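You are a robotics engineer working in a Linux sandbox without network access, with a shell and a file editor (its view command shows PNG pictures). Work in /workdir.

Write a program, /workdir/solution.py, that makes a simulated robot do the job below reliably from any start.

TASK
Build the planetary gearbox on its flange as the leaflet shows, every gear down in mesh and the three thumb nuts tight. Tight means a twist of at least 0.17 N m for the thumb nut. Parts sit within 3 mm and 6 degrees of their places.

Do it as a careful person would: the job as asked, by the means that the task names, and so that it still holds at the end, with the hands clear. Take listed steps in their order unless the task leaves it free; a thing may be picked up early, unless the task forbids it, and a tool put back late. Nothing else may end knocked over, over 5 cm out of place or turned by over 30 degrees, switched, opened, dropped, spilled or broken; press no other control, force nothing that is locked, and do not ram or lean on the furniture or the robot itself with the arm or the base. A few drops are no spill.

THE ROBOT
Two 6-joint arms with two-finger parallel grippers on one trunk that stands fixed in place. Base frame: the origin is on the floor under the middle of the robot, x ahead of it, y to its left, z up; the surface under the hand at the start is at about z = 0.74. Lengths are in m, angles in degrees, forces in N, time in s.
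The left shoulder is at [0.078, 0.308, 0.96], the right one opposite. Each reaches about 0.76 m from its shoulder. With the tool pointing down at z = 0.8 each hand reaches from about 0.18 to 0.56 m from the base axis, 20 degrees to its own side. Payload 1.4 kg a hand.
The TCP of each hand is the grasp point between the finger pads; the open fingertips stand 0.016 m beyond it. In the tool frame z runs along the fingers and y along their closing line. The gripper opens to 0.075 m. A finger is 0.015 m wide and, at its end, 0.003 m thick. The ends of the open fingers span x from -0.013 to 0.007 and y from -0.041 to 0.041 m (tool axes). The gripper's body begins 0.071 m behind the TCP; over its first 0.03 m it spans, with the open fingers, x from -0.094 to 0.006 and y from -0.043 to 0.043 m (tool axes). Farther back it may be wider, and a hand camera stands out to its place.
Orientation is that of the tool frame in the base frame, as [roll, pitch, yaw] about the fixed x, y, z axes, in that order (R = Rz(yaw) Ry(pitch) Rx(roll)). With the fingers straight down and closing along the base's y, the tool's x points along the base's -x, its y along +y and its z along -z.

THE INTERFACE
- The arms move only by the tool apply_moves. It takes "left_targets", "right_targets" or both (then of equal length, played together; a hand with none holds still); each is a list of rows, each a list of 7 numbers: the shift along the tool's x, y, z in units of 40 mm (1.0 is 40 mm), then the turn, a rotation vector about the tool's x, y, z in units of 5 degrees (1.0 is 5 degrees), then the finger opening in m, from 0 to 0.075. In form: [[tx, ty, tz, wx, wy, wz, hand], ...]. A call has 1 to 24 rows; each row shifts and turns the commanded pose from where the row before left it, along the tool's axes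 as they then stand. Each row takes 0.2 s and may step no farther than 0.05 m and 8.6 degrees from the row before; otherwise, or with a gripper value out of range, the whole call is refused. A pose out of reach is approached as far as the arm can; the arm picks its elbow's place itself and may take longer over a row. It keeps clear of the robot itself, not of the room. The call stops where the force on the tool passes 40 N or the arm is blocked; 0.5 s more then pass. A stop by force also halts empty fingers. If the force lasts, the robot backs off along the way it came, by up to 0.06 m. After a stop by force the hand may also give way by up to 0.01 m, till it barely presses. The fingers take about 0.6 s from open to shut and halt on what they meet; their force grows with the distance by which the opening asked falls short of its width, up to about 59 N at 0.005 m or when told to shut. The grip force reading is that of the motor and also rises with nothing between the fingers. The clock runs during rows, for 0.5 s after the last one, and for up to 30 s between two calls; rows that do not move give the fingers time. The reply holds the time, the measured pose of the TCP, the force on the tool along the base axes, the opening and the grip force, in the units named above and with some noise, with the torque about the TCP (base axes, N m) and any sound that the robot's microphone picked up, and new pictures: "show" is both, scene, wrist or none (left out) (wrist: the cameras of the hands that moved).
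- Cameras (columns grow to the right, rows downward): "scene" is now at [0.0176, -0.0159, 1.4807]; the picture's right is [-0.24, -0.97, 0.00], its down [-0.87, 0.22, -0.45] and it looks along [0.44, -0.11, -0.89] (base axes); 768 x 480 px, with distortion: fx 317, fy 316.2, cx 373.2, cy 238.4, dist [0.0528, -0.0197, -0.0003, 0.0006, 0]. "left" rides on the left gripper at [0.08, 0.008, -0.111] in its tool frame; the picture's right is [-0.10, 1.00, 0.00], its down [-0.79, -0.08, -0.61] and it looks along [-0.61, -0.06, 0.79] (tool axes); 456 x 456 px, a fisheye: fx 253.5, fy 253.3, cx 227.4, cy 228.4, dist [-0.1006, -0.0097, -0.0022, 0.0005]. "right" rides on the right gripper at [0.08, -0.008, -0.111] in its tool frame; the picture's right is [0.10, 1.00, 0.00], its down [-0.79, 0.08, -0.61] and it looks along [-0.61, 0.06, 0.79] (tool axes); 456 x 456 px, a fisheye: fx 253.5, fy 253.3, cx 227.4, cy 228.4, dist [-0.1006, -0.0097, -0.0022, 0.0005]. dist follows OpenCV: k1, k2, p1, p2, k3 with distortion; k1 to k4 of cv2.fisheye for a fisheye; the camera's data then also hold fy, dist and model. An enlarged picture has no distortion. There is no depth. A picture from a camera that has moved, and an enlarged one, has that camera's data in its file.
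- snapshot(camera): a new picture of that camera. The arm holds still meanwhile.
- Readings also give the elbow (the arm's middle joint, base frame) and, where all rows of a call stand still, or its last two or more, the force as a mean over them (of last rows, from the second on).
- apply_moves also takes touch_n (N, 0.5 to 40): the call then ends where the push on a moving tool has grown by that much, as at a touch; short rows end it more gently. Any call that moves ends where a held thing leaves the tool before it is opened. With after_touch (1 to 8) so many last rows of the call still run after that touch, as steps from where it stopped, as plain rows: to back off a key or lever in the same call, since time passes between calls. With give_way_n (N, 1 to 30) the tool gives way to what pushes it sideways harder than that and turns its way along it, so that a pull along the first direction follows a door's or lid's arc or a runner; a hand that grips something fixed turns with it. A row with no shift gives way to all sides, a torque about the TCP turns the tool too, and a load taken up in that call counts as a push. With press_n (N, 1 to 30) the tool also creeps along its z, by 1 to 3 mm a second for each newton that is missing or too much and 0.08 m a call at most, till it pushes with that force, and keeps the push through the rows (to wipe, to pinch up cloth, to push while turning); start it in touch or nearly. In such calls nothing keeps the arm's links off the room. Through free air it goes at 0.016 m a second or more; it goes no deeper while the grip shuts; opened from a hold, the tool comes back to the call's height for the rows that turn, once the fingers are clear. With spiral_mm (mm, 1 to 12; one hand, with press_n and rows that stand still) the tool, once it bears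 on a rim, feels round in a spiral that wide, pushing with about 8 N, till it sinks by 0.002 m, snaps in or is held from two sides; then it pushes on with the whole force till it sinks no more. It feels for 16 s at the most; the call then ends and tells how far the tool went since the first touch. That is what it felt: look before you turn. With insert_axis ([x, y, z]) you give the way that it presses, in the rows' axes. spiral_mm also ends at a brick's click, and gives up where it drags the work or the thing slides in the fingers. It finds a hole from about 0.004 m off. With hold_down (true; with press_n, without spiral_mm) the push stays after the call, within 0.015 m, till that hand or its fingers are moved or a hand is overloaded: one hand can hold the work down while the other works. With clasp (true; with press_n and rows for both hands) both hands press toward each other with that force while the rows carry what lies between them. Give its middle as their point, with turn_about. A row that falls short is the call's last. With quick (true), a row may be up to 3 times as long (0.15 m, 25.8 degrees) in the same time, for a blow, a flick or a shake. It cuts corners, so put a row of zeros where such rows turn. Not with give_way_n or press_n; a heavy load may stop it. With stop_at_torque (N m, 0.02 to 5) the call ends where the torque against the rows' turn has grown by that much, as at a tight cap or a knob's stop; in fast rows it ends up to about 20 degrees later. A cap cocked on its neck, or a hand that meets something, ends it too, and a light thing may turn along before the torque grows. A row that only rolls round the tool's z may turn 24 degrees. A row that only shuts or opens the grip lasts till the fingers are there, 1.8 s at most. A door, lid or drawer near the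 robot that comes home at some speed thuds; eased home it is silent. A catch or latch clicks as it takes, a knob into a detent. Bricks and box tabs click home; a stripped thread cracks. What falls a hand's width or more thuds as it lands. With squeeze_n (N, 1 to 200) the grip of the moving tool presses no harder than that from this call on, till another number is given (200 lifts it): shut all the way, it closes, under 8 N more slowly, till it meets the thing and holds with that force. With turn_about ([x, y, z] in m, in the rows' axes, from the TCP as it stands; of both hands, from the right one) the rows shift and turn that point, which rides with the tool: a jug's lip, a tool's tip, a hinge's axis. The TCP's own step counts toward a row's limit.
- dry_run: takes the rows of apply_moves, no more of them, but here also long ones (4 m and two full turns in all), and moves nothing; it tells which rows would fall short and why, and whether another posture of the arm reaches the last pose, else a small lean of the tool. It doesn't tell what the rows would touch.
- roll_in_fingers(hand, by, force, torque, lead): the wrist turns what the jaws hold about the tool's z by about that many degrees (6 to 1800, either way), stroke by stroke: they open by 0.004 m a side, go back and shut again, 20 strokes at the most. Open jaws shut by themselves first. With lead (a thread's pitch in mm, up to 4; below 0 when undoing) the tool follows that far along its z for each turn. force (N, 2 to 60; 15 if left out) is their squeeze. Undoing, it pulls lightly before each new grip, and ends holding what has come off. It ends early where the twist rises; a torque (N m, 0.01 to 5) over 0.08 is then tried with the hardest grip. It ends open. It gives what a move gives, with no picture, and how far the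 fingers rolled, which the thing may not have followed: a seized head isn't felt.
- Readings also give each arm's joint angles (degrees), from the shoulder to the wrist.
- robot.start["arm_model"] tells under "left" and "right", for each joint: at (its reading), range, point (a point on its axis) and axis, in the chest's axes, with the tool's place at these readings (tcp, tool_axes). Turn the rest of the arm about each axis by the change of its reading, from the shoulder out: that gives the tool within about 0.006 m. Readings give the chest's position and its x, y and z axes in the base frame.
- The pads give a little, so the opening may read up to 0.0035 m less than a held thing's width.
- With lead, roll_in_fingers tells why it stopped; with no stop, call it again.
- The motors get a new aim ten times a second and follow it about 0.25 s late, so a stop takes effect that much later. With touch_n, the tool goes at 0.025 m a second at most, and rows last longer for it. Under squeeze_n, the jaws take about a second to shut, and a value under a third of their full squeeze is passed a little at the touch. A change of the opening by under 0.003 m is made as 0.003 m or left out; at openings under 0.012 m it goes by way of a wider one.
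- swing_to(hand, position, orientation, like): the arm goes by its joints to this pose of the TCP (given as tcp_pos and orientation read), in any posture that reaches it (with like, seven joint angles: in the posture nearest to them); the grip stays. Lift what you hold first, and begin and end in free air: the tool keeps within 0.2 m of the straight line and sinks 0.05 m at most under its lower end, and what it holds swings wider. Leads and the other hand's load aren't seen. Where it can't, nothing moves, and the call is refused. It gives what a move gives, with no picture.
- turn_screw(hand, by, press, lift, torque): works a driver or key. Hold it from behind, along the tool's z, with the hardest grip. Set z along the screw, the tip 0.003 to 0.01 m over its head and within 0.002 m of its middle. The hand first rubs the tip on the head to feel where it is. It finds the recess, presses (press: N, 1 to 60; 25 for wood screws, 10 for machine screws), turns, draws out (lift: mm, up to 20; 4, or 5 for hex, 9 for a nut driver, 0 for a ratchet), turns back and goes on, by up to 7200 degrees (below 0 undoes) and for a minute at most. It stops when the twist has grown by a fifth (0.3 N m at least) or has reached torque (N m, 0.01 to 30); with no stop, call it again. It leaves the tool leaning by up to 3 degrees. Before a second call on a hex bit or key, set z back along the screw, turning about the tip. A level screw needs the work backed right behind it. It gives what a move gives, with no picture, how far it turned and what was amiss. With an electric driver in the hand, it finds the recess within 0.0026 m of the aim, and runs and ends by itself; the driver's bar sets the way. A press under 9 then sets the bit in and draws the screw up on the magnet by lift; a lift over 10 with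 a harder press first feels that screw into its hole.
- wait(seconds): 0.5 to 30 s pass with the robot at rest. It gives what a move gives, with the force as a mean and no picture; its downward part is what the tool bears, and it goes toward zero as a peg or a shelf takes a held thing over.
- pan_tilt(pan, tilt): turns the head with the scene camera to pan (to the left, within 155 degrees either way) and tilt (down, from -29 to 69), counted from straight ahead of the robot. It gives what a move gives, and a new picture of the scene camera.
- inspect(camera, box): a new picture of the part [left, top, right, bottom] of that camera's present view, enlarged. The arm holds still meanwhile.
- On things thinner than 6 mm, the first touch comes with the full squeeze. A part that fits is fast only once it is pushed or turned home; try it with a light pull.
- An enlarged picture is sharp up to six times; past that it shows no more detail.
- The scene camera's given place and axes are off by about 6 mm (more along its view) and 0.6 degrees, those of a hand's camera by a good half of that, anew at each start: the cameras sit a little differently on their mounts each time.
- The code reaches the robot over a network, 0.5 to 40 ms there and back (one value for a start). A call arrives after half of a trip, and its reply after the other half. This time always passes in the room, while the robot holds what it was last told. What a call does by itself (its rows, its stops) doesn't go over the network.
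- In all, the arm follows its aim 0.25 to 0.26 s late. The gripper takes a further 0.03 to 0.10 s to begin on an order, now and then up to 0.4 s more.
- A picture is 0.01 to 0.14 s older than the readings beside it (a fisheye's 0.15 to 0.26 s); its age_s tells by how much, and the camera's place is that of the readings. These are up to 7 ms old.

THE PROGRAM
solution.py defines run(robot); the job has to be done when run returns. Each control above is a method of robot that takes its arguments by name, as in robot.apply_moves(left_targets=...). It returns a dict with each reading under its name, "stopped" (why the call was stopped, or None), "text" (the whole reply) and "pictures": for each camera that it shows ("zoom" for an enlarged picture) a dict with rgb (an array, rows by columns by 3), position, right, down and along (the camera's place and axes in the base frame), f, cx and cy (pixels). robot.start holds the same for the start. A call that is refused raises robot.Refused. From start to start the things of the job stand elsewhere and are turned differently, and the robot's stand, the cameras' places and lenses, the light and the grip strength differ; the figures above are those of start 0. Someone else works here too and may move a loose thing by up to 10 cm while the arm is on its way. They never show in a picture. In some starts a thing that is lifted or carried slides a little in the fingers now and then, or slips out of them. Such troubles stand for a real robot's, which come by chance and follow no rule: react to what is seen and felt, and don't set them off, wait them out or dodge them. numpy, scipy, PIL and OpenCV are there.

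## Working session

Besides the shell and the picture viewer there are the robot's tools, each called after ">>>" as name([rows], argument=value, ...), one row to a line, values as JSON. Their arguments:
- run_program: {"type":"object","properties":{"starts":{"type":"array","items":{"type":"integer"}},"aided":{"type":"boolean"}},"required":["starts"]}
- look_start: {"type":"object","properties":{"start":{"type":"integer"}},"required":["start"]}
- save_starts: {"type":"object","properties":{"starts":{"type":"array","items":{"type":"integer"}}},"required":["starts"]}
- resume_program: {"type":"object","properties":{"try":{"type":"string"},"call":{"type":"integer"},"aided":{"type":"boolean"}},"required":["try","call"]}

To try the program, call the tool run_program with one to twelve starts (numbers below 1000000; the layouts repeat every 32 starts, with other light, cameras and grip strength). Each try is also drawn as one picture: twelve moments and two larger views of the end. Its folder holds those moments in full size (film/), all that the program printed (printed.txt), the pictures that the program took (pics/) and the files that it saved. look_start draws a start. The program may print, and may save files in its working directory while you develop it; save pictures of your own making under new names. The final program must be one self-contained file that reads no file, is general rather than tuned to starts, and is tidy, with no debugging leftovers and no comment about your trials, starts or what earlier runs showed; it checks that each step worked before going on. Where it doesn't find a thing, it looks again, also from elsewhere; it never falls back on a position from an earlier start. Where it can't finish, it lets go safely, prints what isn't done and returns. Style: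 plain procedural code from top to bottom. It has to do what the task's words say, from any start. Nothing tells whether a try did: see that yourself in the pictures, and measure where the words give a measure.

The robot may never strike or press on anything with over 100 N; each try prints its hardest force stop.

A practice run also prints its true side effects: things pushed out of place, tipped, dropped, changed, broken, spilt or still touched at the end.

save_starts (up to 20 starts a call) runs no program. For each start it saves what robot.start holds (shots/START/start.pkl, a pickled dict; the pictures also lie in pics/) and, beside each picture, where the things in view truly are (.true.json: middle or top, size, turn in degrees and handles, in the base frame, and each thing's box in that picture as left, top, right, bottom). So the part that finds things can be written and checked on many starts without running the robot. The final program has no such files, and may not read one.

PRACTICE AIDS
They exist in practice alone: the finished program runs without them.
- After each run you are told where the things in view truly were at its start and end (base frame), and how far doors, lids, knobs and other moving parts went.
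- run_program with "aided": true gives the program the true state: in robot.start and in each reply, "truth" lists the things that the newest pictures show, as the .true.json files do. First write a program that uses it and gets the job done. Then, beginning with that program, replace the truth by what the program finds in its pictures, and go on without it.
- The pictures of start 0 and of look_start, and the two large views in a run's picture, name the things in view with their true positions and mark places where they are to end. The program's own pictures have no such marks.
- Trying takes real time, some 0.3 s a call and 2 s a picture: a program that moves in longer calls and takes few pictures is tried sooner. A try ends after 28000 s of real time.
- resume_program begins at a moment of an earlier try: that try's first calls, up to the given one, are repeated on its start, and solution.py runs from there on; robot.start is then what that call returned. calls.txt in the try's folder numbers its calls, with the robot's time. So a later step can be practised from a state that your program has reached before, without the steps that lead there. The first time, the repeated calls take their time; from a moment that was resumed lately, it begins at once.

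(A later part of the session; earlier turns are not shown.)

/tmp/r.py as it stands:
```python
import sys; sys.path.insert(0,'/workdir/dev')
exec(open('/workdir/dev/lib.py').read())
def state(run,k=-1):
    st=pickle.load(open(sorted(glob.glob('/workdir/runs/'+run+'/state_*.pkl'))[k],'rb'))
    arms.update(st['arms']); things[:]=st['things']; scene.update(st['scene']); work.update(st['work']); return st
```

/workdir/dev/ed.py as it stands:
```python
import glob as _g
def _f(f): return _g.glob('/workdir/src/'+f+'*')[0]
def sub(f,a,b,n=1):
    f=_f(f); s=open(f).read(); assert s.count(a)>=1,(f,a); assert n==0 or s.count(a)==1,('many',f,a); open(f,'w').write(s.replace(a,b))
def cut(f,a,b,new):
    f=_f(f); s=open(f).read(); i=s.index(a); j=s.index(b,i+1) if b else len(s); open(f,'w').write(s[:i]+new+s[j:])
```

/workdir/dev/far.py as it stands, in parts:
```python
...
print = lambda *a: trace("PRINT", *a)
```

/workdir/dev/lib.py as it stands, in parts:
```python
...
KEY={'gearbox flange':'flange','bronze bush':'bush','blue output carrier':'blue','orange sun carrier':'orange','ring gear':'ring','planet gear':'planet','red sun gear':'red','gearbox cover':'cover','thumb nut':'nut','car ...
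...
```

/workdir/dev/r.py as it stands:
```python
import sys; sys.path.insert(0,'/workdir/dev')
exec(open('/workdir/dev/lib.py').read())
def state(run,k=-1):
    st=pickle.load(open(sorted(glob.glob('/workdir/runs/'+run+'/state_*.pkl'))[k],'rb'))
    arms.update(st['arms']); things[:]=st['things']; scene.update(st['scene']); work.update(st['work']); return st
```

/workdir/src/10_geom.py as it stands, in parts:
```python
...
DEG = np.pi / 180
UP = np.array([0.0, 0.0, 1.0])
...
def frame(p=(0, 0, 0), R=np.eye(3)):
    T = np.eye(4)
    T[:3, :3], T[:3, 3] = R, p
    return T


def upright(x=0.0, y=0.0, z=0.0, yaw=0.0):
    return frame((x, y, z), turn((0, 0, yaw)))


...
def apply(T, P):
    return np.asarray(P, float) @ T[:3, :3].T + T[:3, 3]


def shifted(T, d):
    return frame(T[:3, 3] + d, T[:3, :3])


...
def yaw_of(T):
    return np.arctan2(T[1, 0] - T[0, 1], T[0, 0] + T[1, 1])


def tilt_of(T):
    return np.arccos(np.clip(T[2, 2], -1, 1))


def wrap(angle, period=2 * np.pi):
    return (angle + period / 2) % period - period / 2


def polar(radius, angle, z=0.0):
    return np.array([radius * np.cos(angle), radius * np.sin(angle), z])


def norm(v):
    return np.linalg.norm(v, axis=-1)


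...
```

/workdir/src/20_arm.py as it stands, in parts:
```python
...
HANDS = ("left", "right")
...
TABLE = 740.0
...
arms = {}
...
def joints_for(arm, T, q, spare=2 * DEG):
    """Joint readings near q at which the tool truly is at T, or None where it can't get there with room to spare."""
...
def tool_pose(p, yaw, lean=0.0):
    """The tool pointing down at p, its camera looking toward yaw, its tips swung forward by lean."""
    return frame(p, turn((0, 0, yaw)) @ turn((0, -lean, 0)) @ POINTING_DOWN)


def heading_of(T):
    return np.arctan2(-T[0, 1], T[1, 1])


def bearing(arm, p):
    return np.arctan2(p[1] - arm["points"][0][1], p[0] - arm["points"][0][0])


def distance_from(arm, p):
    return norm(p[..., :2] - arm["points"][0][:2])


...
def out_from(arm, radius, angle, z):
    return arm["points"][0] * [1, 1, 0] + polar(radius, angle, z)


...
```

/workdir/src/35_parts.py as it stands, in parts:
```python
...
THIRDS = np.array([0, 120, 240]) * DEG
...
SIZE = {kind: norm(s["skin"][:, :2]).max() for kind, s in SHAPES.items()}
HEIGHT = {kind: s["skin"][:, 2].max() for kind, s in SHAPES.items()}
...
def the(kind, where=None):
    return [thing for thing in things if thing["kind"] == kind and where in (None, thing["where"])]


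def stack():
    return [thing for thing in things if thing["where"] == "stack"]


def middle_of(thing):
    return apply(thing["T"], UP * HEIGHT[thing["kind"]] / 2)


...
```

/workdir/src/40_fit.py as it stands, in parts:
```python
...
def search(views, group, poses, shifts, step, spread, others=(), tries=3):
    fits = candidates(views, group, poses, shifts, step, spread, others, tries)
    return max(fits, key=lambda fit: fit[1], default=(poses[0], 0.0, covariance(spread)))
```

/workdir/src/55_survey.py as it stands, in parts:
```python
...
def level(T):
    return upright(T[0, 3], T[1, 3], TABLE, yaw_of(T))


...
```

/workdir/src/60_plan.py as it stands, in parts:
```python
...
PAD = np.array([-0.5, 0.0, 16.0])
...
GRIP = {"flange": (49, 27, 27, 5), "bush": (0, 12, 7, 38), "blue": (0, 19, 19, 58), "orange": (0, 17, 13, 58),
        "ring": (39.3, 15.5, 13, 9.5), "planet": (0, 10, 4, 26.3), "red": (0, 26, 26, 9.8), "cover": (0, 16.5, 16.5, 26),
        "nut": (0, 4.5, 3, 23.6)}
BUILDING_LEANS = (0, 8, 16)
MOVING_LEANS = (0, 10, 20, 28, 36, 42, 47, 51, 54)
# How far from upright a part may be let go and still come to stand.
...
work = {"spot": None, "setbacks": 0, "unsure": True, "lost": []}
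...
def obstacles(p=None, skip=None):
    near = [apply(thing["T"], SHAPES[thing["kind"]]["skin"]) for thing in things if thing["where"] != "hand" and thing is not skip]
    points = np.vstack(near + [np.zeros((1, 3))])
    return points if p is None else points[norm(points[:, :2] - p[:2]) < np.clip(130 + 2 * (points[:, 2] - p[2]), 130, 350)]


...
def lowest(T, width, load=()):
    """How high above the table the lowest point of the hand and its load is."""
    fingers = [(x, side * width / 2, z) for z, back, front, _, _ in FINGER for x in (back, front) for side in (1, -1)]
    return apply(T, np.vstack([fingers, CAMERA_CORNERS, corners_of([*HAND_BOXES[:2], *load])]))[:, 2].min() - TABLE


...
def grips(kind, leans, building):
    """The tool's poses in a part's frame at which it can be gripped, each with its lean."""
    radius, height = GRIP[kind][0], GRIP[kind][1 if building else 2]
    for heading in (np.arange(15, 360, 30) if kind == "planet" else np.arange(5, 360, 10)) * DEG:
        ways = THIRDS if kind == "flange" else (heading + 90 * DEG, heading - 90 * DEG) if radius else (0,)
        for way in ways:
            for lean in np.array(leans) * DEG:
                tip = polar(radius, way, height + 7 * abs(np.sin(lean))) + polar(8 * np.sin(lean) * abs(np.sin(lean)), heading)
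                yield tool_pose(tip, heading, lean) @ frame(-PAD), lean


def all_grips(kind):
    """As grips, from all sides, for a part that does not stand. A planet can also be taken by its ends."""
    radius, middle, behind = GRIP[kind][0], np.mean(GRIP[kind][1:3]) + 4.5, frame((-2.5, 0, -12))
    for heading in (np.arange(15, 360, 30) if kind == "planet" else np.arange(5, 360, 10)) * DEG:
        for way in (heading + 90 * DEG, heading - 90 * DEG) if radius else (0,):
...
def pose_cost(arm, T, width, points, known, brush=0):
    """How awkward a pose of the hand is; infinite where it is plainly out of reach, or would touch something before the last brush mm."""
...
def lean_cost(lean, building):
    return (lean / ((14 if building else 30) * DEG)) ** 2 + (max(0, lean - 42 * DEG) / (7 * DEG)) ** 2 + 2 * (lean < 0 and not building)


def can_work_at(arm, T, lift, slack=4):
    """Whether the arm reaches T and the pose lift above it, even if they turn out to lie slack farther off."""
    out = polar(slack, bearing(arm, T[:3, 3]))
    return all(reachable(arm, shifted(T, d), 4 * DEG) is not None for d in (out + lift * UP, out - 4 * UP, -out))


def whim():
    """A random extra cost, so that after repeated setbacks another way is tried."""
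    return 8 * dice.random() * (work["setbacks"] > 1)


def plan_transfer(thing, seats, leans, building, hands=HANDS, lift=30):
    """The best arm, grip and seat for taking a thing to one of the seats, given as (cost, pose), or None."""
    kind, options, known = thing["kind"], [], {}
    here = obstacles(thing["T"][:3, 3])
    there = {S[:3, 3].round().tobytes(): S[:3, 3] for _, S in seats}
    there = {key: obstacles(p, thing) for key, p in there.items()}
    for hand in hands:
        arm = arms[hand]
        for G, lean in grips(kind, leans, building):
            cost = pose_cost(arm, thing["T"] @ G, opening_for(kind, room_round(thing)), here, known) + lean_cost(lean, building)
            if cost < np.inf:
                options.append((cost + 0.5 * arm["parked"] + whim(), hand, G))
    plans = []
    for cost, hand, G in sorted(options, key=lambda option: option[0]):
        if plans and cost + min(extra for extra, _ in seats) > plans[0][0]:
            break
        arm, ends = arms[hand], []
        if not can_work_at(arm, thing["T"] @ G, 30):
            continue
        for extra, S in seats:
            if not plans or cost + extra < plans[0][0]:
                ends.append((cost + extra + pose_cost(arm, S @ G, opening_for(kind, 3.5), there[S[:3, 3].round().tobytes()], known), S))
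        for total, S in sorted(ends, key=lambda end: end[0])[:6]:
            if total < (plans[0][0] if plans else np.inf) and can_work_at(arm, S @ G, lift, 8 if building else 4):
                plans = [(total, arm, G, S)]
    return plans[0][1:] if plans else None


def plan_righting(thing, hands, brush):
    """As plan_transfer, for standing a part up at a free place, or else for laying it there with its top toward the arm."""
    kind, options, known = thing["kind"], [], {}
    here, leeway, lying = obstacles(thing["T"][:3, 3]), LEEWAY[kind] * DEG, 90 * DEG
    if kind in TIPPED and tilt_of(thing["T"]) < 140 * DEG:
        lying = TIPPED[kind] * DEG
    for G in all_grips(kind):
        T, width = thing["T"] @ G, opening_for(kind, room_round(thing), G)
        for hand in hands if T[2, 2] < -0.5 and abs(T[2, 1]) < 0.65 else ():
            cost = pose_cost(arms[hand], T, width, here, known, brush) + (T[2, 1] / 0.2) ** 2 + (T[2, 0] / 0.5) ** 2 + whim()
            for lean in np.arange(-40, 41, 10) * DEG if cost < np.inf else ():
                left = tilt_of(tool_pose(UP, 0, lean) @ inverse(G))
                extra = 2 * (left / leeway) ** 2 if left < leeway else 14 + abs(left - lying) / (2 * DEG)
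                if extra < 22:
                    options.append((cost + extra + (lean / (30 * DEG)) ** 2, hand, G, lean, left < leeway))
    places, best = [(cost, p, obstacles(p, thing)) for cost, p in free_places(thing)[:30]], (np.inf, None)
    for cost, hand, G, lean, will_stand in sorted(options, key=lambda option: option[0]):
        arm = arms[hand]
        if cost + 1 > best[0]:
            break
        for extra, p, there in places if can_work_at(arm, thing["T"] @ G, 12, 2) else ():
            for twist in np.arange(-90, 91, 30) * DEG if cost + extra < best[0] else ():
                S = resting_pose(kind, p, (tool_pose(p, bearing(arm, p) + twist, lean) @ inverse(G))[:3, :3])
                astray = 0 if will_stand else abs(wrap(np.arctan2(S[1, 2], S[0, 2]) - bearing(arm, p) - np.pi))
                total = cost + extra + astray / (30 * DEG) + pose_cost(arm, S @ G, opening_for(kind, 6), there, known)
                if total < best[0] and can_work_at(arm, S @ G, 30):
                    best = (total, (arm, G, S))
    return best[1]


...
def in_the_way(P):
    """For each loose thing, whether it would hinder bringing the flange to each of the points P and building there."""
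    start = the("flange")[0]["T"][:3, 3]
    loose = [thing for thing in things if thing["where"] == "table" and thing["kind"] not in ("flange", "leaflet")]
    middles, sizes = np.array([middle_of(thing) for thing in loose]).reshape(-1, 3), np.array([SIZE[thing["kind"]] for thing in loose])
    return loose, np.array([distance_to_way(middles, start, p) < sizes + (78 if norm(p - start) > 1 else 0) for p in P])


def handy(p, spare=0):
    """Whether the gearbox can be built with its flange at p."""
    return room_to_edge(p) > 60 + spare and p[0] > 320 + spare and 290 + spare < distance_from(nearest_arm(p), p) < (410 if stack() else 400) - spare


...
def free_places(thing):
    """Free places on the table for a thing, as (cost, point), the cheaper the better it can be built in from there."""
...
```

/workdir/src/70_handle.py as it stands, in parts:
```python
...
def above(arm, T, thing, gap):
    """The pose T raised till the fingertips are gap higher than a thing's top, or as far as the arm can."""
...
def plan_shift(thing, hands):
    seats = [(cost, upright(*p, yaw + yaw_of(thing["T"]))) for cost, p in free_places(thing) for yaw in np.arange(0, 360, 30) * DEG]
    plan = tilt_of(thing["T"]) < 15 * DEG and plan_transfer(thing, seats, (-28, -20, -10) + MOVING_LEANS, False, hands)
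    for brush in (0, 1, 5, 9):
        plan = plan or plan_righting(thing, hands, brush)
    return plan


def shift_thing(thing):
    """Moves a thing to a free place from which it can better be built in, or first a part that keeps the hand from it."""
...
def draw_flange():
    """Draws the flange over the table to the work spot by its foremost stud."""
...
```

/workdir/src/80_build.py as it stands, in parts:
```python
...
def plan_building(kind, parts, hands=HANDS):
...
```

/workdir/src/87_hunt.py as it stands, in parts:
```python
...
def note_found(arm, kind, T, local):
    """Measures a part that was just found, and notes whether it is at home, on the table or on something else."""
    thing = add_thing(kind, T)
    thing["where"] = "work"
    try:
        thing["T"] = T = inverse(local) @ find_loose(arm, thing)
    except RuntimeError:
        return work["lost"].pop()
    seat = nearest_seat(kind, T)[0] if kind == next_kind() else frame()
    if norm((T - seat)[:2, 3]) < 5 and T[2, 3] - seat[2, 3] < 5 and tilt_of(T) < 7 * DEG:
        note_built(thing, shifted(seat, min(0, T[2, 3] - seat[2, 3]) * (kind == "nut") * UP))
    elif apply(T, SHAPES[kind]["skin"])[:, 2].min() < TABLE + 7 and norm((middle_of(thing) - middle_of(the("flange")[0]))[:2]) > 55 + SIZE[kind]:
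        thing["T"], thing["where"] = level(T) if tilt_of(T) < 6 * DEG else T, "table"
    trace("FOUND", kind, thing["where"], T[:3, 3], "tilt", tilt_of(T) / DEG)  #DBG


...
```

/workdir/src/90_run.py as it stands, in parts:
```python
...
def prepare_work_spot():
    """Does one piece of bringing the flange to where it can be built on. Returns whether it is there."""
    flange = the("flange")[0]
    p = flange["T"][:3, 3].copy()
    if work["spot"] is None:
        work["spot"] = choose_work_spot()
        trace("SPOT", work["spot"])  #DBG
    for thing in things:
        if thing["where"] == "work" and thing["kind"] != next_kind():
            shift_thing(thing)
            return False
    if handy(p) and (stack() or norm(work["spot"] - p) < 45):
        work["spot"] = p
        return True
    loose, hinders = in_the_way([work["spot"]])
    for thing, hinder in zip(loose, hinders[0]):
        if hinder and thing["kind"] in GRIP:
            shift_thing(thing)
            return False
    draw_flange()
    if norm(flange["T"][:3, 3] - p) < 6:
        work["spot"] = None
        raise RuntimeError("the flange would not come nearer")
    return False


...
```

View /tmp/p.png

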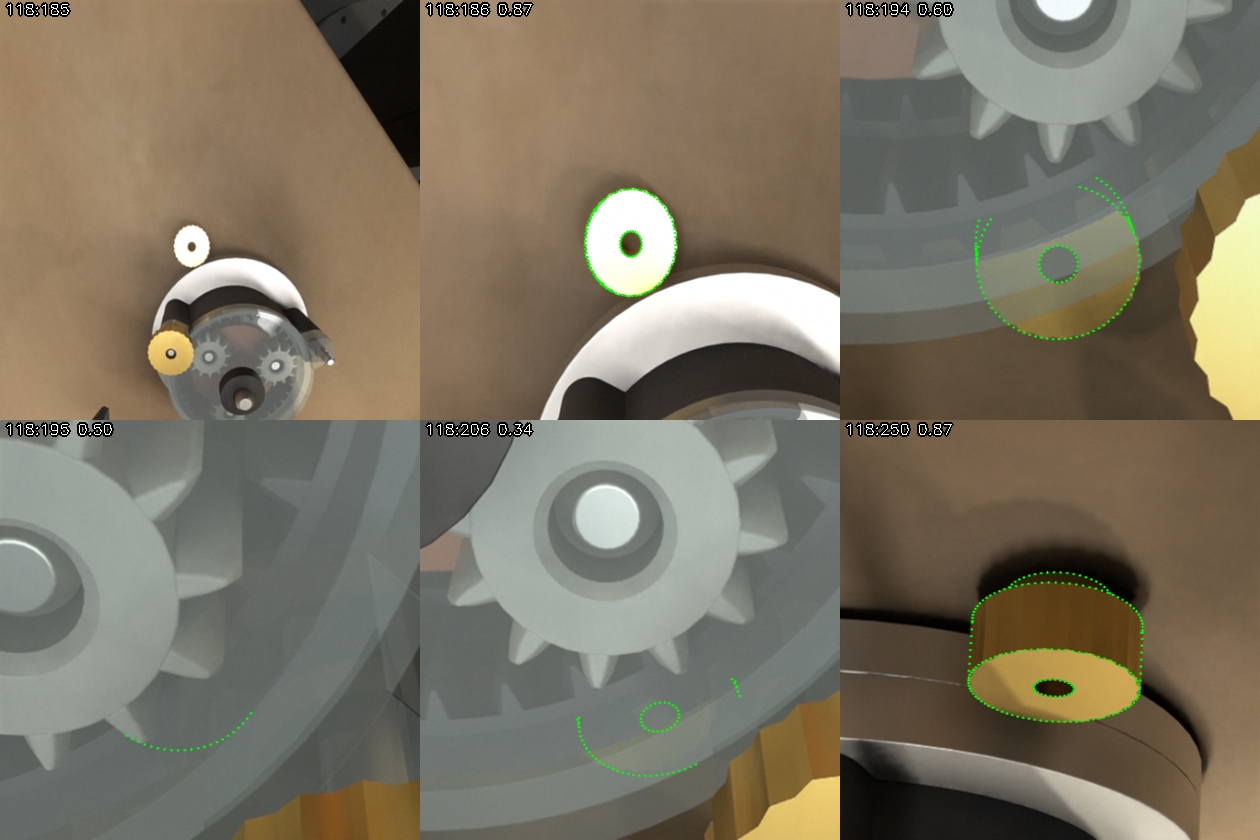

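```bash
cd /workdir && cat > dev/t_far.py <<'E'
exec(open('/workdir/dev/r.py').read())
state('036_start57',-2)
a=arms['right']; t=the('planet','table')[0]; print(t['T'][:3,3],distance_from(a,t['T'][:3,3]),a['errors'][:11]/DEG,a['errors'][11:14],a['stops']/DEG)
pts=obstacles(t['T'][:3,3])
import types
def ik(T):
    global within_limits
    w=within_limits; within_limits=lambda *a:True
    way=bearing(a,T[:3,3]); q=joints_for(a,T,np.array([way,60*DEG,45*DEG,30*DEG,90*DEG,-wrap(heading_of(T)-way)]),0); within_limits=w; return q
for G,lean in grips('planet',(47,51,54,56),False):
    T=t['T']@G; tw=wrap(heading_of(T)-bearing(a,T[:3,3]))/DEG
    if abs(tw)<35:
        wrist = apply(T, [-44, 0, -240]); st=norm(wrist - out_from(a, 20, bearing(a,wrist), a["points"][1][2]))
        q=ik(T); q2=ik(shifted(T,30*UP+polar(4,0)))
        print(int(lean/DEG+.5),int(tw),'stretch',int(st),'low',round(lowest(T,38),1),None if q is None else q/DEG,None if q2 is None else round(q2[2]/DEG,1), pose_cost(a,T,38,pts,{}))
E
python3 dev/t_far.py; grep -h "SHIFT.* lean 5[14]" runs/0[23]*/log.txt | head; cat dev/far.py | head -30; grep -n "26 \* DEG\|36 \* DEG" src/*.py | cut -c1-160
```

```text
[ 761.29 -277.2   740.  ] 701.6644340032207 [ 0.3  -0.81  0.4  -2.61  0.69 -1.    0.05  0.66  0.11  0.88  1.6 ] [ 1.65 -2.95  0.38] [[-147.  172.]
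 [ -87.  117.]
 [   3.  174.]
 [ -87.   87.]
 [   3.  177.]
 [-117.  117.]]
47 -6 stretch 529 low 4.0 None None 5.333422588754832
51 -6 stretch 516 low 4.0 [ 3.09 87.38 22.35 21.5  95.67  6.16] None 4.136505522419366
54 -6 stretch 507 low 4.0 [ 3.19 81.43 36.71 10.09 96.01  5.88] 32.6 3.431838085819658
56 -6 stretch 501 low 0.2 [ 3.25 79.46 42.31  4.45 96.23  5.68] 39.5 inf
47 23 stretch 544 low 4.0 None None 6.963515643968047
51 23 stretch 532 low 4.0 None None 5.7036812358003965
54 23 stretch 524 low 4.0 None None 4.932339184964286
56 23 stretch 519 low 0.2 [ -2.81  86.37  27.23  15.66  66.56 -15.38] 18.7 inf
 113.6 p23  SHIFT out ring 706 left [730. 520.] lean 54.00
 148.3 p31  SHIFT out nut 700 right [ 750. -200.] lean 54.00
 235.3 p44  SHIFT nut right [ 750.81 -199.69] to [ 484. -278.] lean 54.00 tilt 0.00 to 0.00
 277.5 p48  SHIFT out blue 700 right [ 750. -200.] lean 54.00
 366.0 p61  SHIFT blue right [ 751.43 -201.95] to [ 456. -446.] lean 54.00 tilt 0.00 to 0.00
 398.5 p65  SHIFT out planet 694 right [ 720. -510.] lean 54.00
 485.8 p87  SHIFT out orange 700 right [ 750. -200.] lean 54.00
 649.3 p112 SHIFT out red 694 right [ 730. -470.] lean 54.00
 733.0 p125 SHIFT red right [ 730.6  -473.27] to [ 414. -516.] lean 54.00 tilt 0.00 to 0.00
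 112.5 p23  SHIFT out planet 712 right [ 770. -300.] lean 54.00


FAR = dict(n=0)
ORDER = ["nut", "planet", "bush", "ring", "nut", "blue", "planet", "orange", "red", "cover"]


def do_next_piece(robot):
    if max(a["t"] for a in arms.values()) > 750:
        raise KeyError("time limit")
    if work["unsure"]:
        free_hands()
        find_again(robot)
        work["unsure"] = False
    checkpoint(robot)
    if work["spot"] is None:
        work["spot"] = the("flange")[0]["T"][:3, 3].copy()
        builders.__globals__["builders"] = lambda thing: list(arms.values())
        FAR["rng"] = np.random.default_rng(int(abs(robot.start["right_tcp_pos"][0]) * 1e4))
        FAR["n"] = int(FAR["rng"].integers(10))
    rng = FAR["rng"]
    far = [t for t in things if t["kind"] in STEPS and t.get("far")]
    if far:
        shift_thing(far[0])
        far[0]["far"] = distance_from(nearest_arm(middle_of(far[0])), middle_of(far[0])) > 600
        trace("RESULT", far[0]["kind"], far[0]["far"])
        work["setbacks"] = 0
        return
    FAR["n"] += 1
    kind = ORDER[FAR["n"] % 10]
    thing = the(kind)[rng.integers(len(the(kind)))]
src/20_arm.py:111:    return bool((both > ranges[..., 0] + spare).all() and (both < ranges[..., 1] - spare).all() and q[2] > 26 * DEG + spare)
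src/87_hunt.py:12:        if q is not None and q[2] > 36 * DEG and clearance(T, OPEN, obstacles()) > 30:
```

```bash
cd /workdir && python3 - <<'E'
exec(open('/workdir/dev/ed.py').read())
sub('60','''    for heading in (np.arange(15, 360, 30) if kind == "planet" else np.arange(5, 360, 10)) * DEG:
        ways = THIRDS if kind == "flange" else (heading + 90 * DEG, heading - 90 * DEG) if radius else (0,)
        for way in ways:
            for lean in np.array(leans) * DEG:
                tip = polar(radius, way, height + 7 * abs(np.sin(lean))) + polar(8 * np.sin(lean) * abs(np.sin(lean)), heading)
                yield tool_pose(tip, heading, lean) @ frame(-PAD), lean
''','''    for lean in np.array(leans) * DEG:
        # For the utmost reach, the fingers hold by their very tips and turn a planet's teeth to suit them.
        utmost = lean >= MOVING_LEANS[-1] * DEG
        depth = 0 if utmost else 8 * np.sin(lean) * abs(np.sin(lean))
        for heading in (np.arange(15, 360, 30) if kind == "planet" and not utmost else np.arange(5, 360, 10)) * DEG:
            for way in THIRDS if kind == "flange" else (heading + 90 * DEG, heading - 90 * DEG) if radius else (0,):
                tip = polar(radius, way, height + 7 * abs(np.sin(lean))) + polar(depth, heading)
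                yield tool_pose(tip, heading, lean) @ frame(-PAD), lean
''')
sub('60','47, 51, 54)','47, 51, 54, 55)')
sub('60','''(max(0, lean - 42 * DEG) / (7 * DEG)) ** 2 + 2 * (lean < 0 and not building)
''','''(max(0, lean - 42 * DEG) / (7 * DEG)) ** 2 + 2 * (not building and not 0 <= lean < MOVING_LEANS[-1] * DEG)
''')
E
cat > dev/t_far.py <<'E'
exec(open('/workdir/dev/r.py').read())
for run in sys.argv[1:]:
  state(run,-2); keep=[t for t in things if t['kind'] in ('flange','leaflet')]
  for hand in HANDS:
    a=arms[hand]; out=[]
    for kind,yaw in (('planet',0),('planet',15),('nut',0),('bush',0),('ring',0),('orange',0)):
        res=[]
        for leans in (MOVING_LEANS[-3:-1],MOVING_LEANS[-3:]):
            lo,hi=660,760
            for _ in range(6):
                m=(lo+hi)/2; T=upright(*out_from(a,m,0,740),yaw*DEG)
                ok=any(pose_cost(a,T@G,38,np.zeros((0,3)),{})<np.inf and can_work_at(a,T@G,30) for G,lean in grips(kind,leans,False) if abs(wrap(heading_of(T@G)))<31*DEG)
                lo,hi=(m,hi) if ok else (lo,m)
            res.append(int(lo))
        out.append((kind,*res))
    print(run,hand,a['errors'][11].round(),out)
E
python3 dev/t_far.py 036_start57 036_start22 & python3 dev/t_far.py 036_start118 036_start63 036_start76 > /tmp/o2; wait; cat /tmp/o2
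```

```text
036_start57 left -1.0 [('planet', 694, 706), ('planet', 699, 706), ('nut', 699, 706), ('bush', 699, 706), ('ring', 705, 713), ('orange', 699, 706)]
036_start57 right 2.0 [('planet', 695, 710), ('planet', 702, 710), ('nut', 700, 708), ('bush', 700, 710), ('ring', 708, 716), ('orange', 702, 710)]
036_start22 left 24.0 [('planet', 717, 730), ('planet', 722, 730), ('nut', 722, 730), ('bush', 722, 730), ('ring', 728, 736), ('orange', 722, 730)]
036_start22 right 12.0 [('planet', 705, 719), ('planet', 711, 719), ('nut', 710, 719), ('bush', 711, 719), ('ring', 717, 725), ('orange', 711, 719)]
036_start118 left 13.0 [('planet', 706, 720), ('planet', 713, 720), ('nut', 711, 719), ('bush', 711, 720), ('ring', 719, 727), ('orange', 713, 720)]
036_start118 right 2.0 [('planet', 695, 708), ('planet', 702, 710), ('nut', 700, 708), ('bush', 700, 708), ('ring', 708, 716), ('orange', 702, 710)]
036_start63 left 31.0 [('planet', 725, 738), ('planet', 730, 739), ('nut', 730, 738), ('bush', 730, 739), ('ring', 738, 745), ('orange', 731, 739)]
036_start63 right 13.0 [('planet', 708, 720), ('planet', 713, 720), ('nut', 713, 720), ('bush', 713, 720), ('ring', 719, 727), ('orange', 713, 720)]
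036_start76 left 11.0 [('planet', 706, 719), ('planet', 711, 719), ('nut', 710, 719), ('bush', 711, 719), ('ring', 717, 725), ('orange', 711, 719)]
036_start76 right 17.0 [('planet', 711, 724), ('planet', 717, 725), ('nut', 716, 724), ('bush', 716, 725), ('ring', 724, 731), ('orange', 717, 725)]
```

```bash
cd /workdir && cat > dev/t_far2.py <<'E'
exec(open('/workdir/dev/r.py').read())
import re
E=[]
for R in sorted(glob.glob('/workdir/runs/03[1246]_*')):
    if not os.path.exists(R+'/log.pkl'): continue
    d=pickle.load(open(R+'/log.pkl','rb')); pics={e['n']:e for e in d['log'] if e.get('kind')=='pic'}
    for l in open(R+'/log.txt'):
        m=re.search(r'p(\d+)\s+SHIFT (\w+) (\w+) \[\s*([-\d.]+)\s+([-\d.]+)',l)
        if not m: continue
        e=pics[int(m[1])]; side=1 if m[3]=='left' else -1; p=np.array([float(m[4]),float(m[5])]); ax=np.array([60,300*side])
        if norm(p-ax)<610 or m[2] in('ring','cover') or not e['truth']: continue
        c=[np.array(t['centre'][:2])*1000 for t in e['truth'] if KEY.get(t['name'])==m[2]]
        if not c: continue
        c=min(c,key=lambda c:norm(c-p)); E.append((norm(c-ax),norm(p-ax-e['errors'][m[3]][11:13])-norm(c-ax),e['errors'][m[3]][11]))
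E=np.array(E); print(len(E),E[:,1].mean(),E[:,1].std()); print(np.sort(E[:,1]).round()); print(np.sort(E[:,0]).round())
E
python3 dev/t_far2.py
```

```text
24 42.01686811439212 90.7341638631687
[-18. -16. -14. -13. -13.  -7.  -6.  -6.  -5.  -5.  -4.  -3.  -1.   4.   5.   5.   8.   9.  23. 134. 195. 220. 241. 275.]
[372. 382. 453. 453. 516. 604. 606. 610. 613. 617. 621. 622. 625. 627. 632. 642. 644. 644. 650. 656. 667. 672. 674. 683.]
```

```bash
cd /workdir && python3 - <<'E'
exec(open('/workdir/dev/ed.py').read())
sub('60','''def whim():''','''def hidden(thing, T):
    """Whether the gearbox would hide a thing on the table from the camera of a hand that comes down to T."""
    top = max([TABLE] + [part["T"][2, 3] + HEIGHT[part["kind"]] for part in stack()])
    ray = np.linspace(middle_of(thing), apply(T, [80, 0, -111]) + 25 * UP, 30)
    return thing["where"] == "table" and bool(((norm((ray - the("flange")[0]["T"][:3, 3])[:, :2]) < 56) & (ray[:, 2] < top)).any())


def whim():''')
sub('60','''            if cost < np.inf:
                options.append((cost + 0.5 * arm["parked"] + whim(), hand, G))''','''            blind = cost < np.inf and hidden(thing, thing["T"] @ G)
            if cost < np.inf and not (blind and building):
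                options.append((cost + 20 * blind + 0.5 * arm["parked"] + whim(), hand, G))''')
sub('60','''            for lean in np.arange(-40, 41, 10) * DEG if cost < np.inf else ():''','''            cost += 20 * (cost < np.inf and hidden(thing, T))
            for lean in np.arange(-40, 41, 10) * DEG if cost < np.inf else ():''')
sub('60','''sizes + (78 if norm(p - start) > 1 else 0)''','''sizes + (78 if norm(p - start) > 1 else 70)''')
sub('87','''level(T) if tilt_of(T) < 6 * DEG else T''','''level(T) if tilt_of(T) < max(6 * DEG, 3 / SIZE[kind]) else T''')
sub('90','''    if handy(p) and (stack() or norm(work["spot"] - p) < 45):
        work["spot"] = p
        return True
    loose, hinders = in_the_way([work["spot"]])
    for thing, hinder in zip(loose, hinders[0]):
        if hinder and thing["kind"] in GRIP:
            shift_thing(thing)
            return False
    draw_flange()
''','''    there = handy(p) and (stack() or norm(work["spot"] - p) < 45)
    if there:
        work["spot"] = p
    # Parts that lie close to the flange are easier to get at before the gearbox stands over them.
    if not there or not (stack() or work["setbacks"]):
        loose, hinders = in_the_way([work["spot"]])
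        for thing, hinder in zip(loose, hinders[0]):
            if hinder and thing["kind"] in GRIP:
                shift_thing(thing)
                return False
    if there:
        return True
    draw_flange()
''')
E
grep -n "^SIZE\|^HEIGHT" src/*.py; python3 - <<'E'
exec(open('/workdir/dev/r.py').read())
import time
print(SIZE,HEIGHT)
fs=sorted(glob.glob('/workdir/runs/036_start118/state_*.pkl'))
for k in range(len(fs)):
    state('036_start118',k)
    if len(stack())==15:
        t=the('nut','table')[0]; t['T']=level(t['T']); t0=time.time()
        pl=plan_building('nut',[t]); print(k,t['T'][:2,3],pl and (pl[1]['hand'],wrap(heading_of(t['T']@pl[2]))/DEG),end=' ')
        pl=plan_shift(t,HANDS); print(pl and (pl[0]['hand'],np.arctan2(-pl[1][2,0],-pl[1][2,2])/DEG,heading_of(t['T']@pl[1])/DEG,hidden(t,t['T']@pl[1])),time.time()-t0)
    if len(stack())==0 and work['spot'] is not None:
        print(k,the('flange')[0]['T'][:2,3],[(t['kind'],t['T'][:2,3]) for t,h in zip(*(lambda a,b:(a,b[0]))(*in_the_way([the('flange')[0]['T'][:3,3]]))) if h])
state('036_start57',-2); t=the('planet','table')[0]; pl=plan_shift(t,HANDS); print(pl[0]['hand'],np.arctan2(-pl[1][2,0],-pl[1][2,2])/DEG,pl[2][:2,3]); 
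for gap in (35,12,7): print((above(pl[0],t['T']@pl[1],t,gap)-t['T']@pl[1])[:3,3])
E
```

```text
src/35_parts.py:134:SIZE = {kind: norm(s["skin"][:, :2]).max() for kind, s in SHAPES.items()}
src/35_parts.py:135:HEIGHT = {kind: s["skin"][:, 2].max() for kind, s in SHAPES.items()}
{'flange': np.float64(60.00000000000001), 'bush': np.float64(18.9), 'blue': np.float64(28.870000000000005), 'orange': np.float64(28.870000000000005), 'ring': np.float64(57.5), 'planet': np.float64(13.500000000000002), 'red': np.float64(13.500000000000002), 'cover': np.float64(57.5), 'nut': np.float64(11.800000000000002), 'holder': np.float64(27.60416074521583), 'leaflet': np.float64(363.7430411705494)} {'flange': np.float64(103.0), 'bush': np.float64(17.6), 'blue': np.float64(46.0), 'orange': np.float64(40.0), 'ring': np.float64(26.0), 'planet': np.float64(18.0), 'red': np.float64(48.1), 'cover': np.float64(27.0), 'nut': np.float64(12.8), 'holder': np.float64(27.0), 'leaflet': np.float64(257.0)}
1 [427.89 -16.72] []
2 [333.88 -77.95] [('nut', array([ 313.04, -128.75]))]
19 [ 313.04 -128.75] None None 8.422552824020386
20 [ 303.08 -142.72] None ('right', np.float64(42.0), np.float64(64.91807308016215), False) 1.2354505062103271
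21 [ 303.2  -140.55] None ('right', np.float64(42.0), np.float64(64.48728835310084), False) 1.2995312213897705
22 [ 303.96 -142.67] None ('right', np.float64(42.0), np.float64(55.08744131839266), False) 1.2988085746765137
23 [ 302.69 -141.16] None ('right', np.float64(42.0), np.float64(64.48141718392337), False) 1.2792794704437256
24 [ 303.2  -142.55] None ('right', np.float64(47.0), np.float64(64.97946184896831), False) 1.2798795700073242
25 [ 301.8  -140.82] None ('right', np.float64(42.0), np.float64(64.93497392147717), False) 1.3312532901763916
26 [ 376.18 -248.43] ('right', np.float64(4.94660498942016)) ('right', np.float64(-0.0), np.float64(-5.053395010579842), False) 1.1909236907958984
right 55.0 [ 470. -362.]
[ 0.    0.   43.27]
[ 0.    0.   20.27]
[ 0.    0.   15.27]
```

```bash
cd /workdir && python3 - <<'E'
exec(open('/workdir/dev/ed.py').read())
sub('90','''    if not there or not (stack() or work["setbacks"]):''','''    if not there or (not stack() and work["setbacks"] < 3):''')
E
cat > dev/t_hug.py <<'E'
exec(open('/workdir/dev/r.py').read())
run=sys.argv[1]
fs=sorted(glob.glob('/workdir/runs/'+run+'/state_*.pkl'))
for k in range(len(fs)):
    state(run,k)
    if len(stack())==15: break
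F=the('flange')[0]['T'][:3,3]; t=the('nut','table')[0]; print(run,F)
for d in (73,82,90,100):
    row=[]
    for a in range(0,360,30):
        t['T']=upright(*(F+polar(d,a*DEG)))
        pl=plan_building('nut',[t])
        if pl: row.append('B'+pl[1]['hand'][0]); continue
        seats = [(cost, upright(*p, yaw + yaw_of(t["T"]))) for cost, p in free_places(t)[:10] for yaw in np.arange(0, 360, 30) * DEG]
        pl=plan_transfer(t, seats, (-28, -20, -10) + MOVING_LEANS, False, HANDS)
        row.append(('H' if hidden(t,t['T']@pl[1]) else 's')+pl[0]['hand'][0] if pl else '--')
    print(d,' '.join(row))
E
python3 dev/t_hug.py 036_start118 > /tmp/o1 & python3 dev/t_hug.py 036_start61 > /tmp/o2; wait; cat /tmp/o1 /tmp/o2
```

```text
036_start118 [334.15 -78.8  740.  ]
73 Hr sl sl sl sl -- -- -- sr sr sr sr
82 sr sr sl sl sl sr -- sr sr sr sr sr
90 Br Br Br Br Br Br -- Bl Bl sr Br Br
100 Br Br Br Br Br Br sr Br Br Br Br Br
036_start61 [346.15  63.15 740.  ]
73 Hl sl sl sl sl -- -- sr sr sr sr sr
82 sl sl Bl sl sl sl -- sl sr sr Bl sr
90 Bl Bl Bl Bl Br sl sl sl Bl Bl Bl Bl
100 Bl Bl Bl Bl Bl Br sl sl Bl Bl Bl Bl
```

```bash
cd /workdir && python3 - <<'E'
exec(open('/workdir/dev/ed.py').read())
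sub('60','''sizes + (78 if norm(p - start) > 1 else 70)''','''sizes + 78''')
E
python3 - <<'E'
exec(open('/workdir/dev/r.py').read())
import re
# how often would parts be shifted after drawing, in earlier runs?
for R in sorted(glob.glob('/workdir/runs/03[126]_*')):
    run=R.split('/')[-1]; fs=sorted(glob.glob(R+'/state_*.pkl')); last=None
    for k in range(len(fs)):
        state(run,k)
        if stack(): break
        last=k
    state(run,last); p=the('flange')[0]['T'][:3,3]
    loose,h=in_the_way([p]); out=[(t['kind'],int(norm((middle_of(t)-p)[:2])-SIZE[t['kind']])) for t,x in zip(loose,h[0]) if x]
    if out: print(run,out)
E
cat src/85_nuts.py
```

```text
031_start169 [('planet', 76)]
032_start194 [('blue', 59)]
032_start204 [('blue', 55)]
036_start118 [('nut', 43)]
036_start22 [('nut', 62)]
036_start55 [('planet', 55)]
036_start60 [('planet', 73)]
036_start86 [('nut', 70)]


# ---------------------------------------------------------------- screwing the nuts down

PITCH, NUT_DOWN = 0.8, 87.0
FULL_TWIST = 105 * DEG
TIGHT = 0.3  # N m


def at_nut(arm, p, twist):
    """The tool's pose for turning the nut whose underside is at p, facing away from the arm's foot by twist."""
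    return tool_pose(p + 6.0 * UP, bearing(arm, p) + twist) @ frame(-PAD)


def stroke(arm, p, twist, to, press=0.0):
    """Turns the hand round the nut at p from one twist to another. Returns the reading of the torque against it."""
    path = [arm["now"]]
    for share in eased(int(abs(to - twist) / (7.5 * DEG))):
        path.append(joints_for(arm, at_nut(arm, p, twist + (to - twist) * share), path[-1]))
        if path[-1] is None:
            raise RuntimeError("a nut is out of reach")
    if drive(arm, path[1:], free=not press, press=press):
        raise RuntimeError("the hand was stopped at a nut")
    trace("   stroke %.0f" % ((to - twist) / DEG), (difference(tool_now(arm), at_nut(arm, p, to)) / SC)[[0, 1, 2, 5]], "lead", (arm["aim"] - arm["now"]) / DEG, "M", float(arm["moment"][2]), "F", arm["force"])  #DBG
    return arm["moment"][2]


def see_nut(arm, nut, p):
    """Finds a nut near p. Returns its place, and its height above the table, which the stud's tip in its bore shows."""
    view, group = look(arm, p + 8 * UP, 24), [(SHAPES["nut"], np.eye(4))]
    T, support, _ = search([view], group, [frame(p)], disc_of_shifts(10, 1), 1, allowed(4, 1, 0.7, 3))
    tip, tip_support, _ = search([view], [(TIP, np.eye(4))], [T @ frame(13.5 * UP)], np.outer(np.arange(-4, 4, 0.25), T[:3, 2]), 0.3,
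                                 allowed(0.15, 3, 0.1, 0.1), [(SHAPES["nut"], T)])
    trace_fit(view, group, T, [], support, "nut")  #DBG
    trace_fit(view, [(TIP, np.eye(4))], tip, [(SHAPES["nut"], T)], tip_support, "tip")  #DBG
    trace("NUT height", float(STUD_TOP - (inverse(T) @ tip)[2, 3]), "sup", support, tip_support, T[:3, 3] - p, [(t["centre"], t["yaw"]) for t in CUR["truth"] or [] if t["name"] == "gearbox flange"])  #DBG
    if support < 0.35 or tip_support < 0.45:
        lose(nut, "can't be made out on its stud")
    return T[:3, 3], STUD_TOP - (inverse(T) @ tip)[2, 3]


def tighten(arm, p, friction):
    """Turns the gripped nut in small steps, bearing down so that the gearbox stays put. Returns the last twist, and whether it got tight."""
    twist, torques = FULL_TWIST, [0.0]
    while twist > -FULL_TWIST + 12 * DEG and np.mean(torques[-2:]) < TIGHT:
        step = (12 if max(torques[-2:]) < 0.09 else 4) * DEG
        torques.append(stroke(arm, p, twist, twist - step, np.clip(10 + 35 * max(torques), 10, 19)) - friction)
        twist -= step
    return twist, np.mean(torques[-2:]) >= TIGHT


def screw_down(nut):
    """Runs a nut down its thread stroke by stroke, and tightens it."""
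    p = nut["T"][:3, 3]
    able = [arm for arm in arms.values() if all(can_work_at(arm, at_nut(arm, p, twist), 8, 0) for twist in (-FULL_TWIST, 0, FULL_TWIST))]
    if not able:
        raise RuntimeError("a nut is out of reach")
    arm = min(able, key=lambda arm: abs(distance_from(arm, p) - 350))
    trace("SCREW", arm["hand"], p, float(distance_from(arm, p)))  #DBG
    travel(arm, over_work(arm, at_nut(arm, p, FULL_TWIST)), opening_for("nut", 10))
    p = apply(see_work(arm)[1], nut["T"][:3, 3])
    floor = p[2] - (nut["T"][2, 3] - TABLE)
    if not go_straight(arm, at_nut(arm, p, FULL_TWIST), 6):
        raise RuntimeError("the hand could not get down to a nut")
    readings, highest = nut.setdefault("readings", []), np.inf
    for _ in range(20):
        relax(arm)
        p, height = see_nut(arm, nut, p)
        # A glint on the stud can pass for its tip, so the nut is never taken to be much higher than its turns have left it.
        height = min(height, highest)
        p[2], nut["T"][2, 3] = floor + height, TABLE + height
        if nut.get("tight"):
            break
        settle(arm, at_nut(arm, p, FULL_TWIST), PAD, allowed(1.2, 1.6, 0.9, 4))
        set_grip(arm, 0)
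        if abs(arm["width"] - GRIP["nut"][3]) > 4:
            raise RuntimeError("the fingers did not close on a nut")
        friction = np.median(readings) if len(readings) > 2 else 0.1
        if height < NUT_DOWN + 0.45 or (readings and readings[-1] > friction + 0.14):
            twist, nut["tight"] = tighten(arm, p, friction)
        else:
            twist = max(-FULL_TWIST, FULL_TWIST - (height - NUT_DOWN - 0.2) / PITCH * 2 * np.pi)
            readings.append(stroke(arm, p, FULL_TWIST, twist, 8))
        highest = height - PITCH * (FULL_TWIST - twist) / (2 * np.pi) + 0.2
        relax(arm)
        regain_aim(arm)
        set_grip(arm, opening_for("nut", 10))
        p = np.r_[apply(tool_now(arm), PAD)[:2], p[2]]
        if not nut.get("tight"):
            stroke(arm, p, twist, FULL_TWIST)
    rise(arm, 35)
    set_landmark(arm, the("flange")[0], 6, 8 * DEG)
    if not nut.get("tight"):
        raise RuntimeError("a nut would not get tight")
    if height > NUT_DOWN + 1.5:
        nut["tight"] = False
        raise RuntimeError("a nut jams before it is down")
```

```bash
cd /workdir && python3 - <<'E'
import glob,re,numpy as np
num=lambda s:np.array([float(x) for x in re.findall(r'-?\d+\.?\d*',s)])
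for R in sorted(glob.glob('/workdir/runs/03[126]_*')):
    out=[];n=0;spot=None;last=None
    for l in open(R+'/log.txt'):
        if ' DRAW ' in l:
            v=num(l.split('DRAW')[1]); spot=v[2:4]; last=v[:2]; out.append('|l%d'%v[4])
        if '  pull ' in l: n+=1; d=num(l.split('pull')[1])[:2]
        if ' drawn ' in l:
            p=num(l.split('drawn')[1])[1:3]; w=spot-last; w=w/np.linalg.norm(w); m=p-last
            out.append('%d:%d,%+d'%(n,m@w,w[0]*m[1]-w[1]*m[0])); n=0; last=p
    print(R[-12:],' '.join(out),'off',int(np.linalg.norm(last-spot)) if spot is not None else '')
E
```

```text
031_start160 |l28 6:31,+3 5:30,+11 5:34,+12 5:34,+13 5:39,+27 7:27,+10 |l20 7:35,-4 off 4
031_start161 |l42 13:42,+2 16:39,-3 |l20 7:38,-6 5:38,-1 4:40,+0 4:43,-2 5:41,-4 2:18,-2 off 3
031_start162 |l10 8:30,-13 5:38,-6 6:39,+0 5:41,+3 2:15,+2 off 14
031_start163 |l10 8:42,+1 4:35,+0 5:40,+3 off 8
031_start165 |l10 8:40,-7 5:39,-18 8:43,-5 0:0,+0 off 29
031_start167 |l20 7:35,+14 5:40,+19 6:38,+12 5:34,+0 5:37,+0 off 7
031_start169 |l36 7:38,-1 5:37,+0 5:39,+0 5:40,+1 6:36,+0 5:38,+0 1:10,+0 off 1
031_start170 |l28 7:33,+9 6:36,+8 6:39,+12 6:37,+13 8:36,+22 6:9,+4 off 18
031_start173 |l28 7:37,+0 6:34,+6 5:36,+5 5:37,+2 6:35,+2 3:25,+0 off 1
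031_start174 |l10 18:45,+2 |l10 8:41,-1 4:35,+0 3:20,+0 off 7
031_start177 |l20 7:36,+2 6:39,+10 5:38,+13 5:41,+21 8:37,+7 off 9
031_start181 |l28 7:32,+7 5:33,+6 5:34,+7 5:34,+9 5:32,+12 5:21,+27 |l0 6:31,-7 off 9
032_start194 |l10 8:34,-10 5:36,-10 5:35,-8 6:34,-9 12:23,-19 off 19
032_start196 |l10 8:29,-12 5:28,-12 6:36,-10 2:9,-9 off 35
032_start198 |l10 8:34,-11 5:33,-18 7:35,-24 14:49,-9 off 15
032_start200 |l10 8:44,-4 5:41,-2 5:40,-1 5:38,+0 2:13,+0 off 13
032_start203 |l0 7:30,+7 15:43,+0 11:41,-1 off 17
032_start204 |l10 8:29,-12 5:36,-10 5:34,-15 5:27,-28 off 31
032_start207 |l10 17:37,-3 14:41,+7 5:40,-9 5:38,-8 off 12
032_start208 |l10 18:35,-10 |l10 8:35,-11 4:32,-11 3:19,-10 off 24
032_start210 |l20 8:26,+10 5:25,+12 5:32,+16 5:35,+28 8:33,+10 2:11,+0 off 32
032_start211 |l10 8:26,-10 5:34,-7 5:33,-5 4:20,-5 off 34
032_start212 |l10 7:40,+1 6:37,+2 4:39,-2 2:16,-1 off 12
032_start213 |l28 7:31,+9 5:28,+11 6:31,+13 6:33,+24 17:35,+23 |l10 8:39,+2 off 4
036_start118 |l10 8:33,+10 5:31,+17 13:18,+36 off 39
/036_start22 |l10 8:36,+12 5:31,+13 4:26,+20 off 21
/036_start54 |l10 8:34,+10 5:39,+1 3:21,-1 off 1
/036_start55 |l10 7:35,-10 6:34,-17 16:45,-25 off 26
/036_start56 |l10 17:41,+9 |l10 7:30,+9 off 17
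/036_start57 |l42 11:33,+9 15:34,+12 14:49,-14 14:40,+21 |l10 7:43,-1 5:40,-2 4:41,-5 3:18,-3 off 4
/036_start60 |l10 8:43,-8 6:37,-7 off 12
/036_start61 |l10 8:39,+0 6:37,+0 5:34,+3 4:19,+7 off 8
/036_start62 |l10 9:37,+7 5:40,+0 4:38,-2 off 20
/036_start63 |l10 8:39,+6 5:38,+1 7:37,+0 12:62,-1 off 7
/036_start76 |l10 7:30,-10 5:32,-13 5:38,-14 5:37,-15 14:23,-28 off 28
/036_start86 |l10 7:32,+10 4:30,+17 3:14,+12 off 17
```

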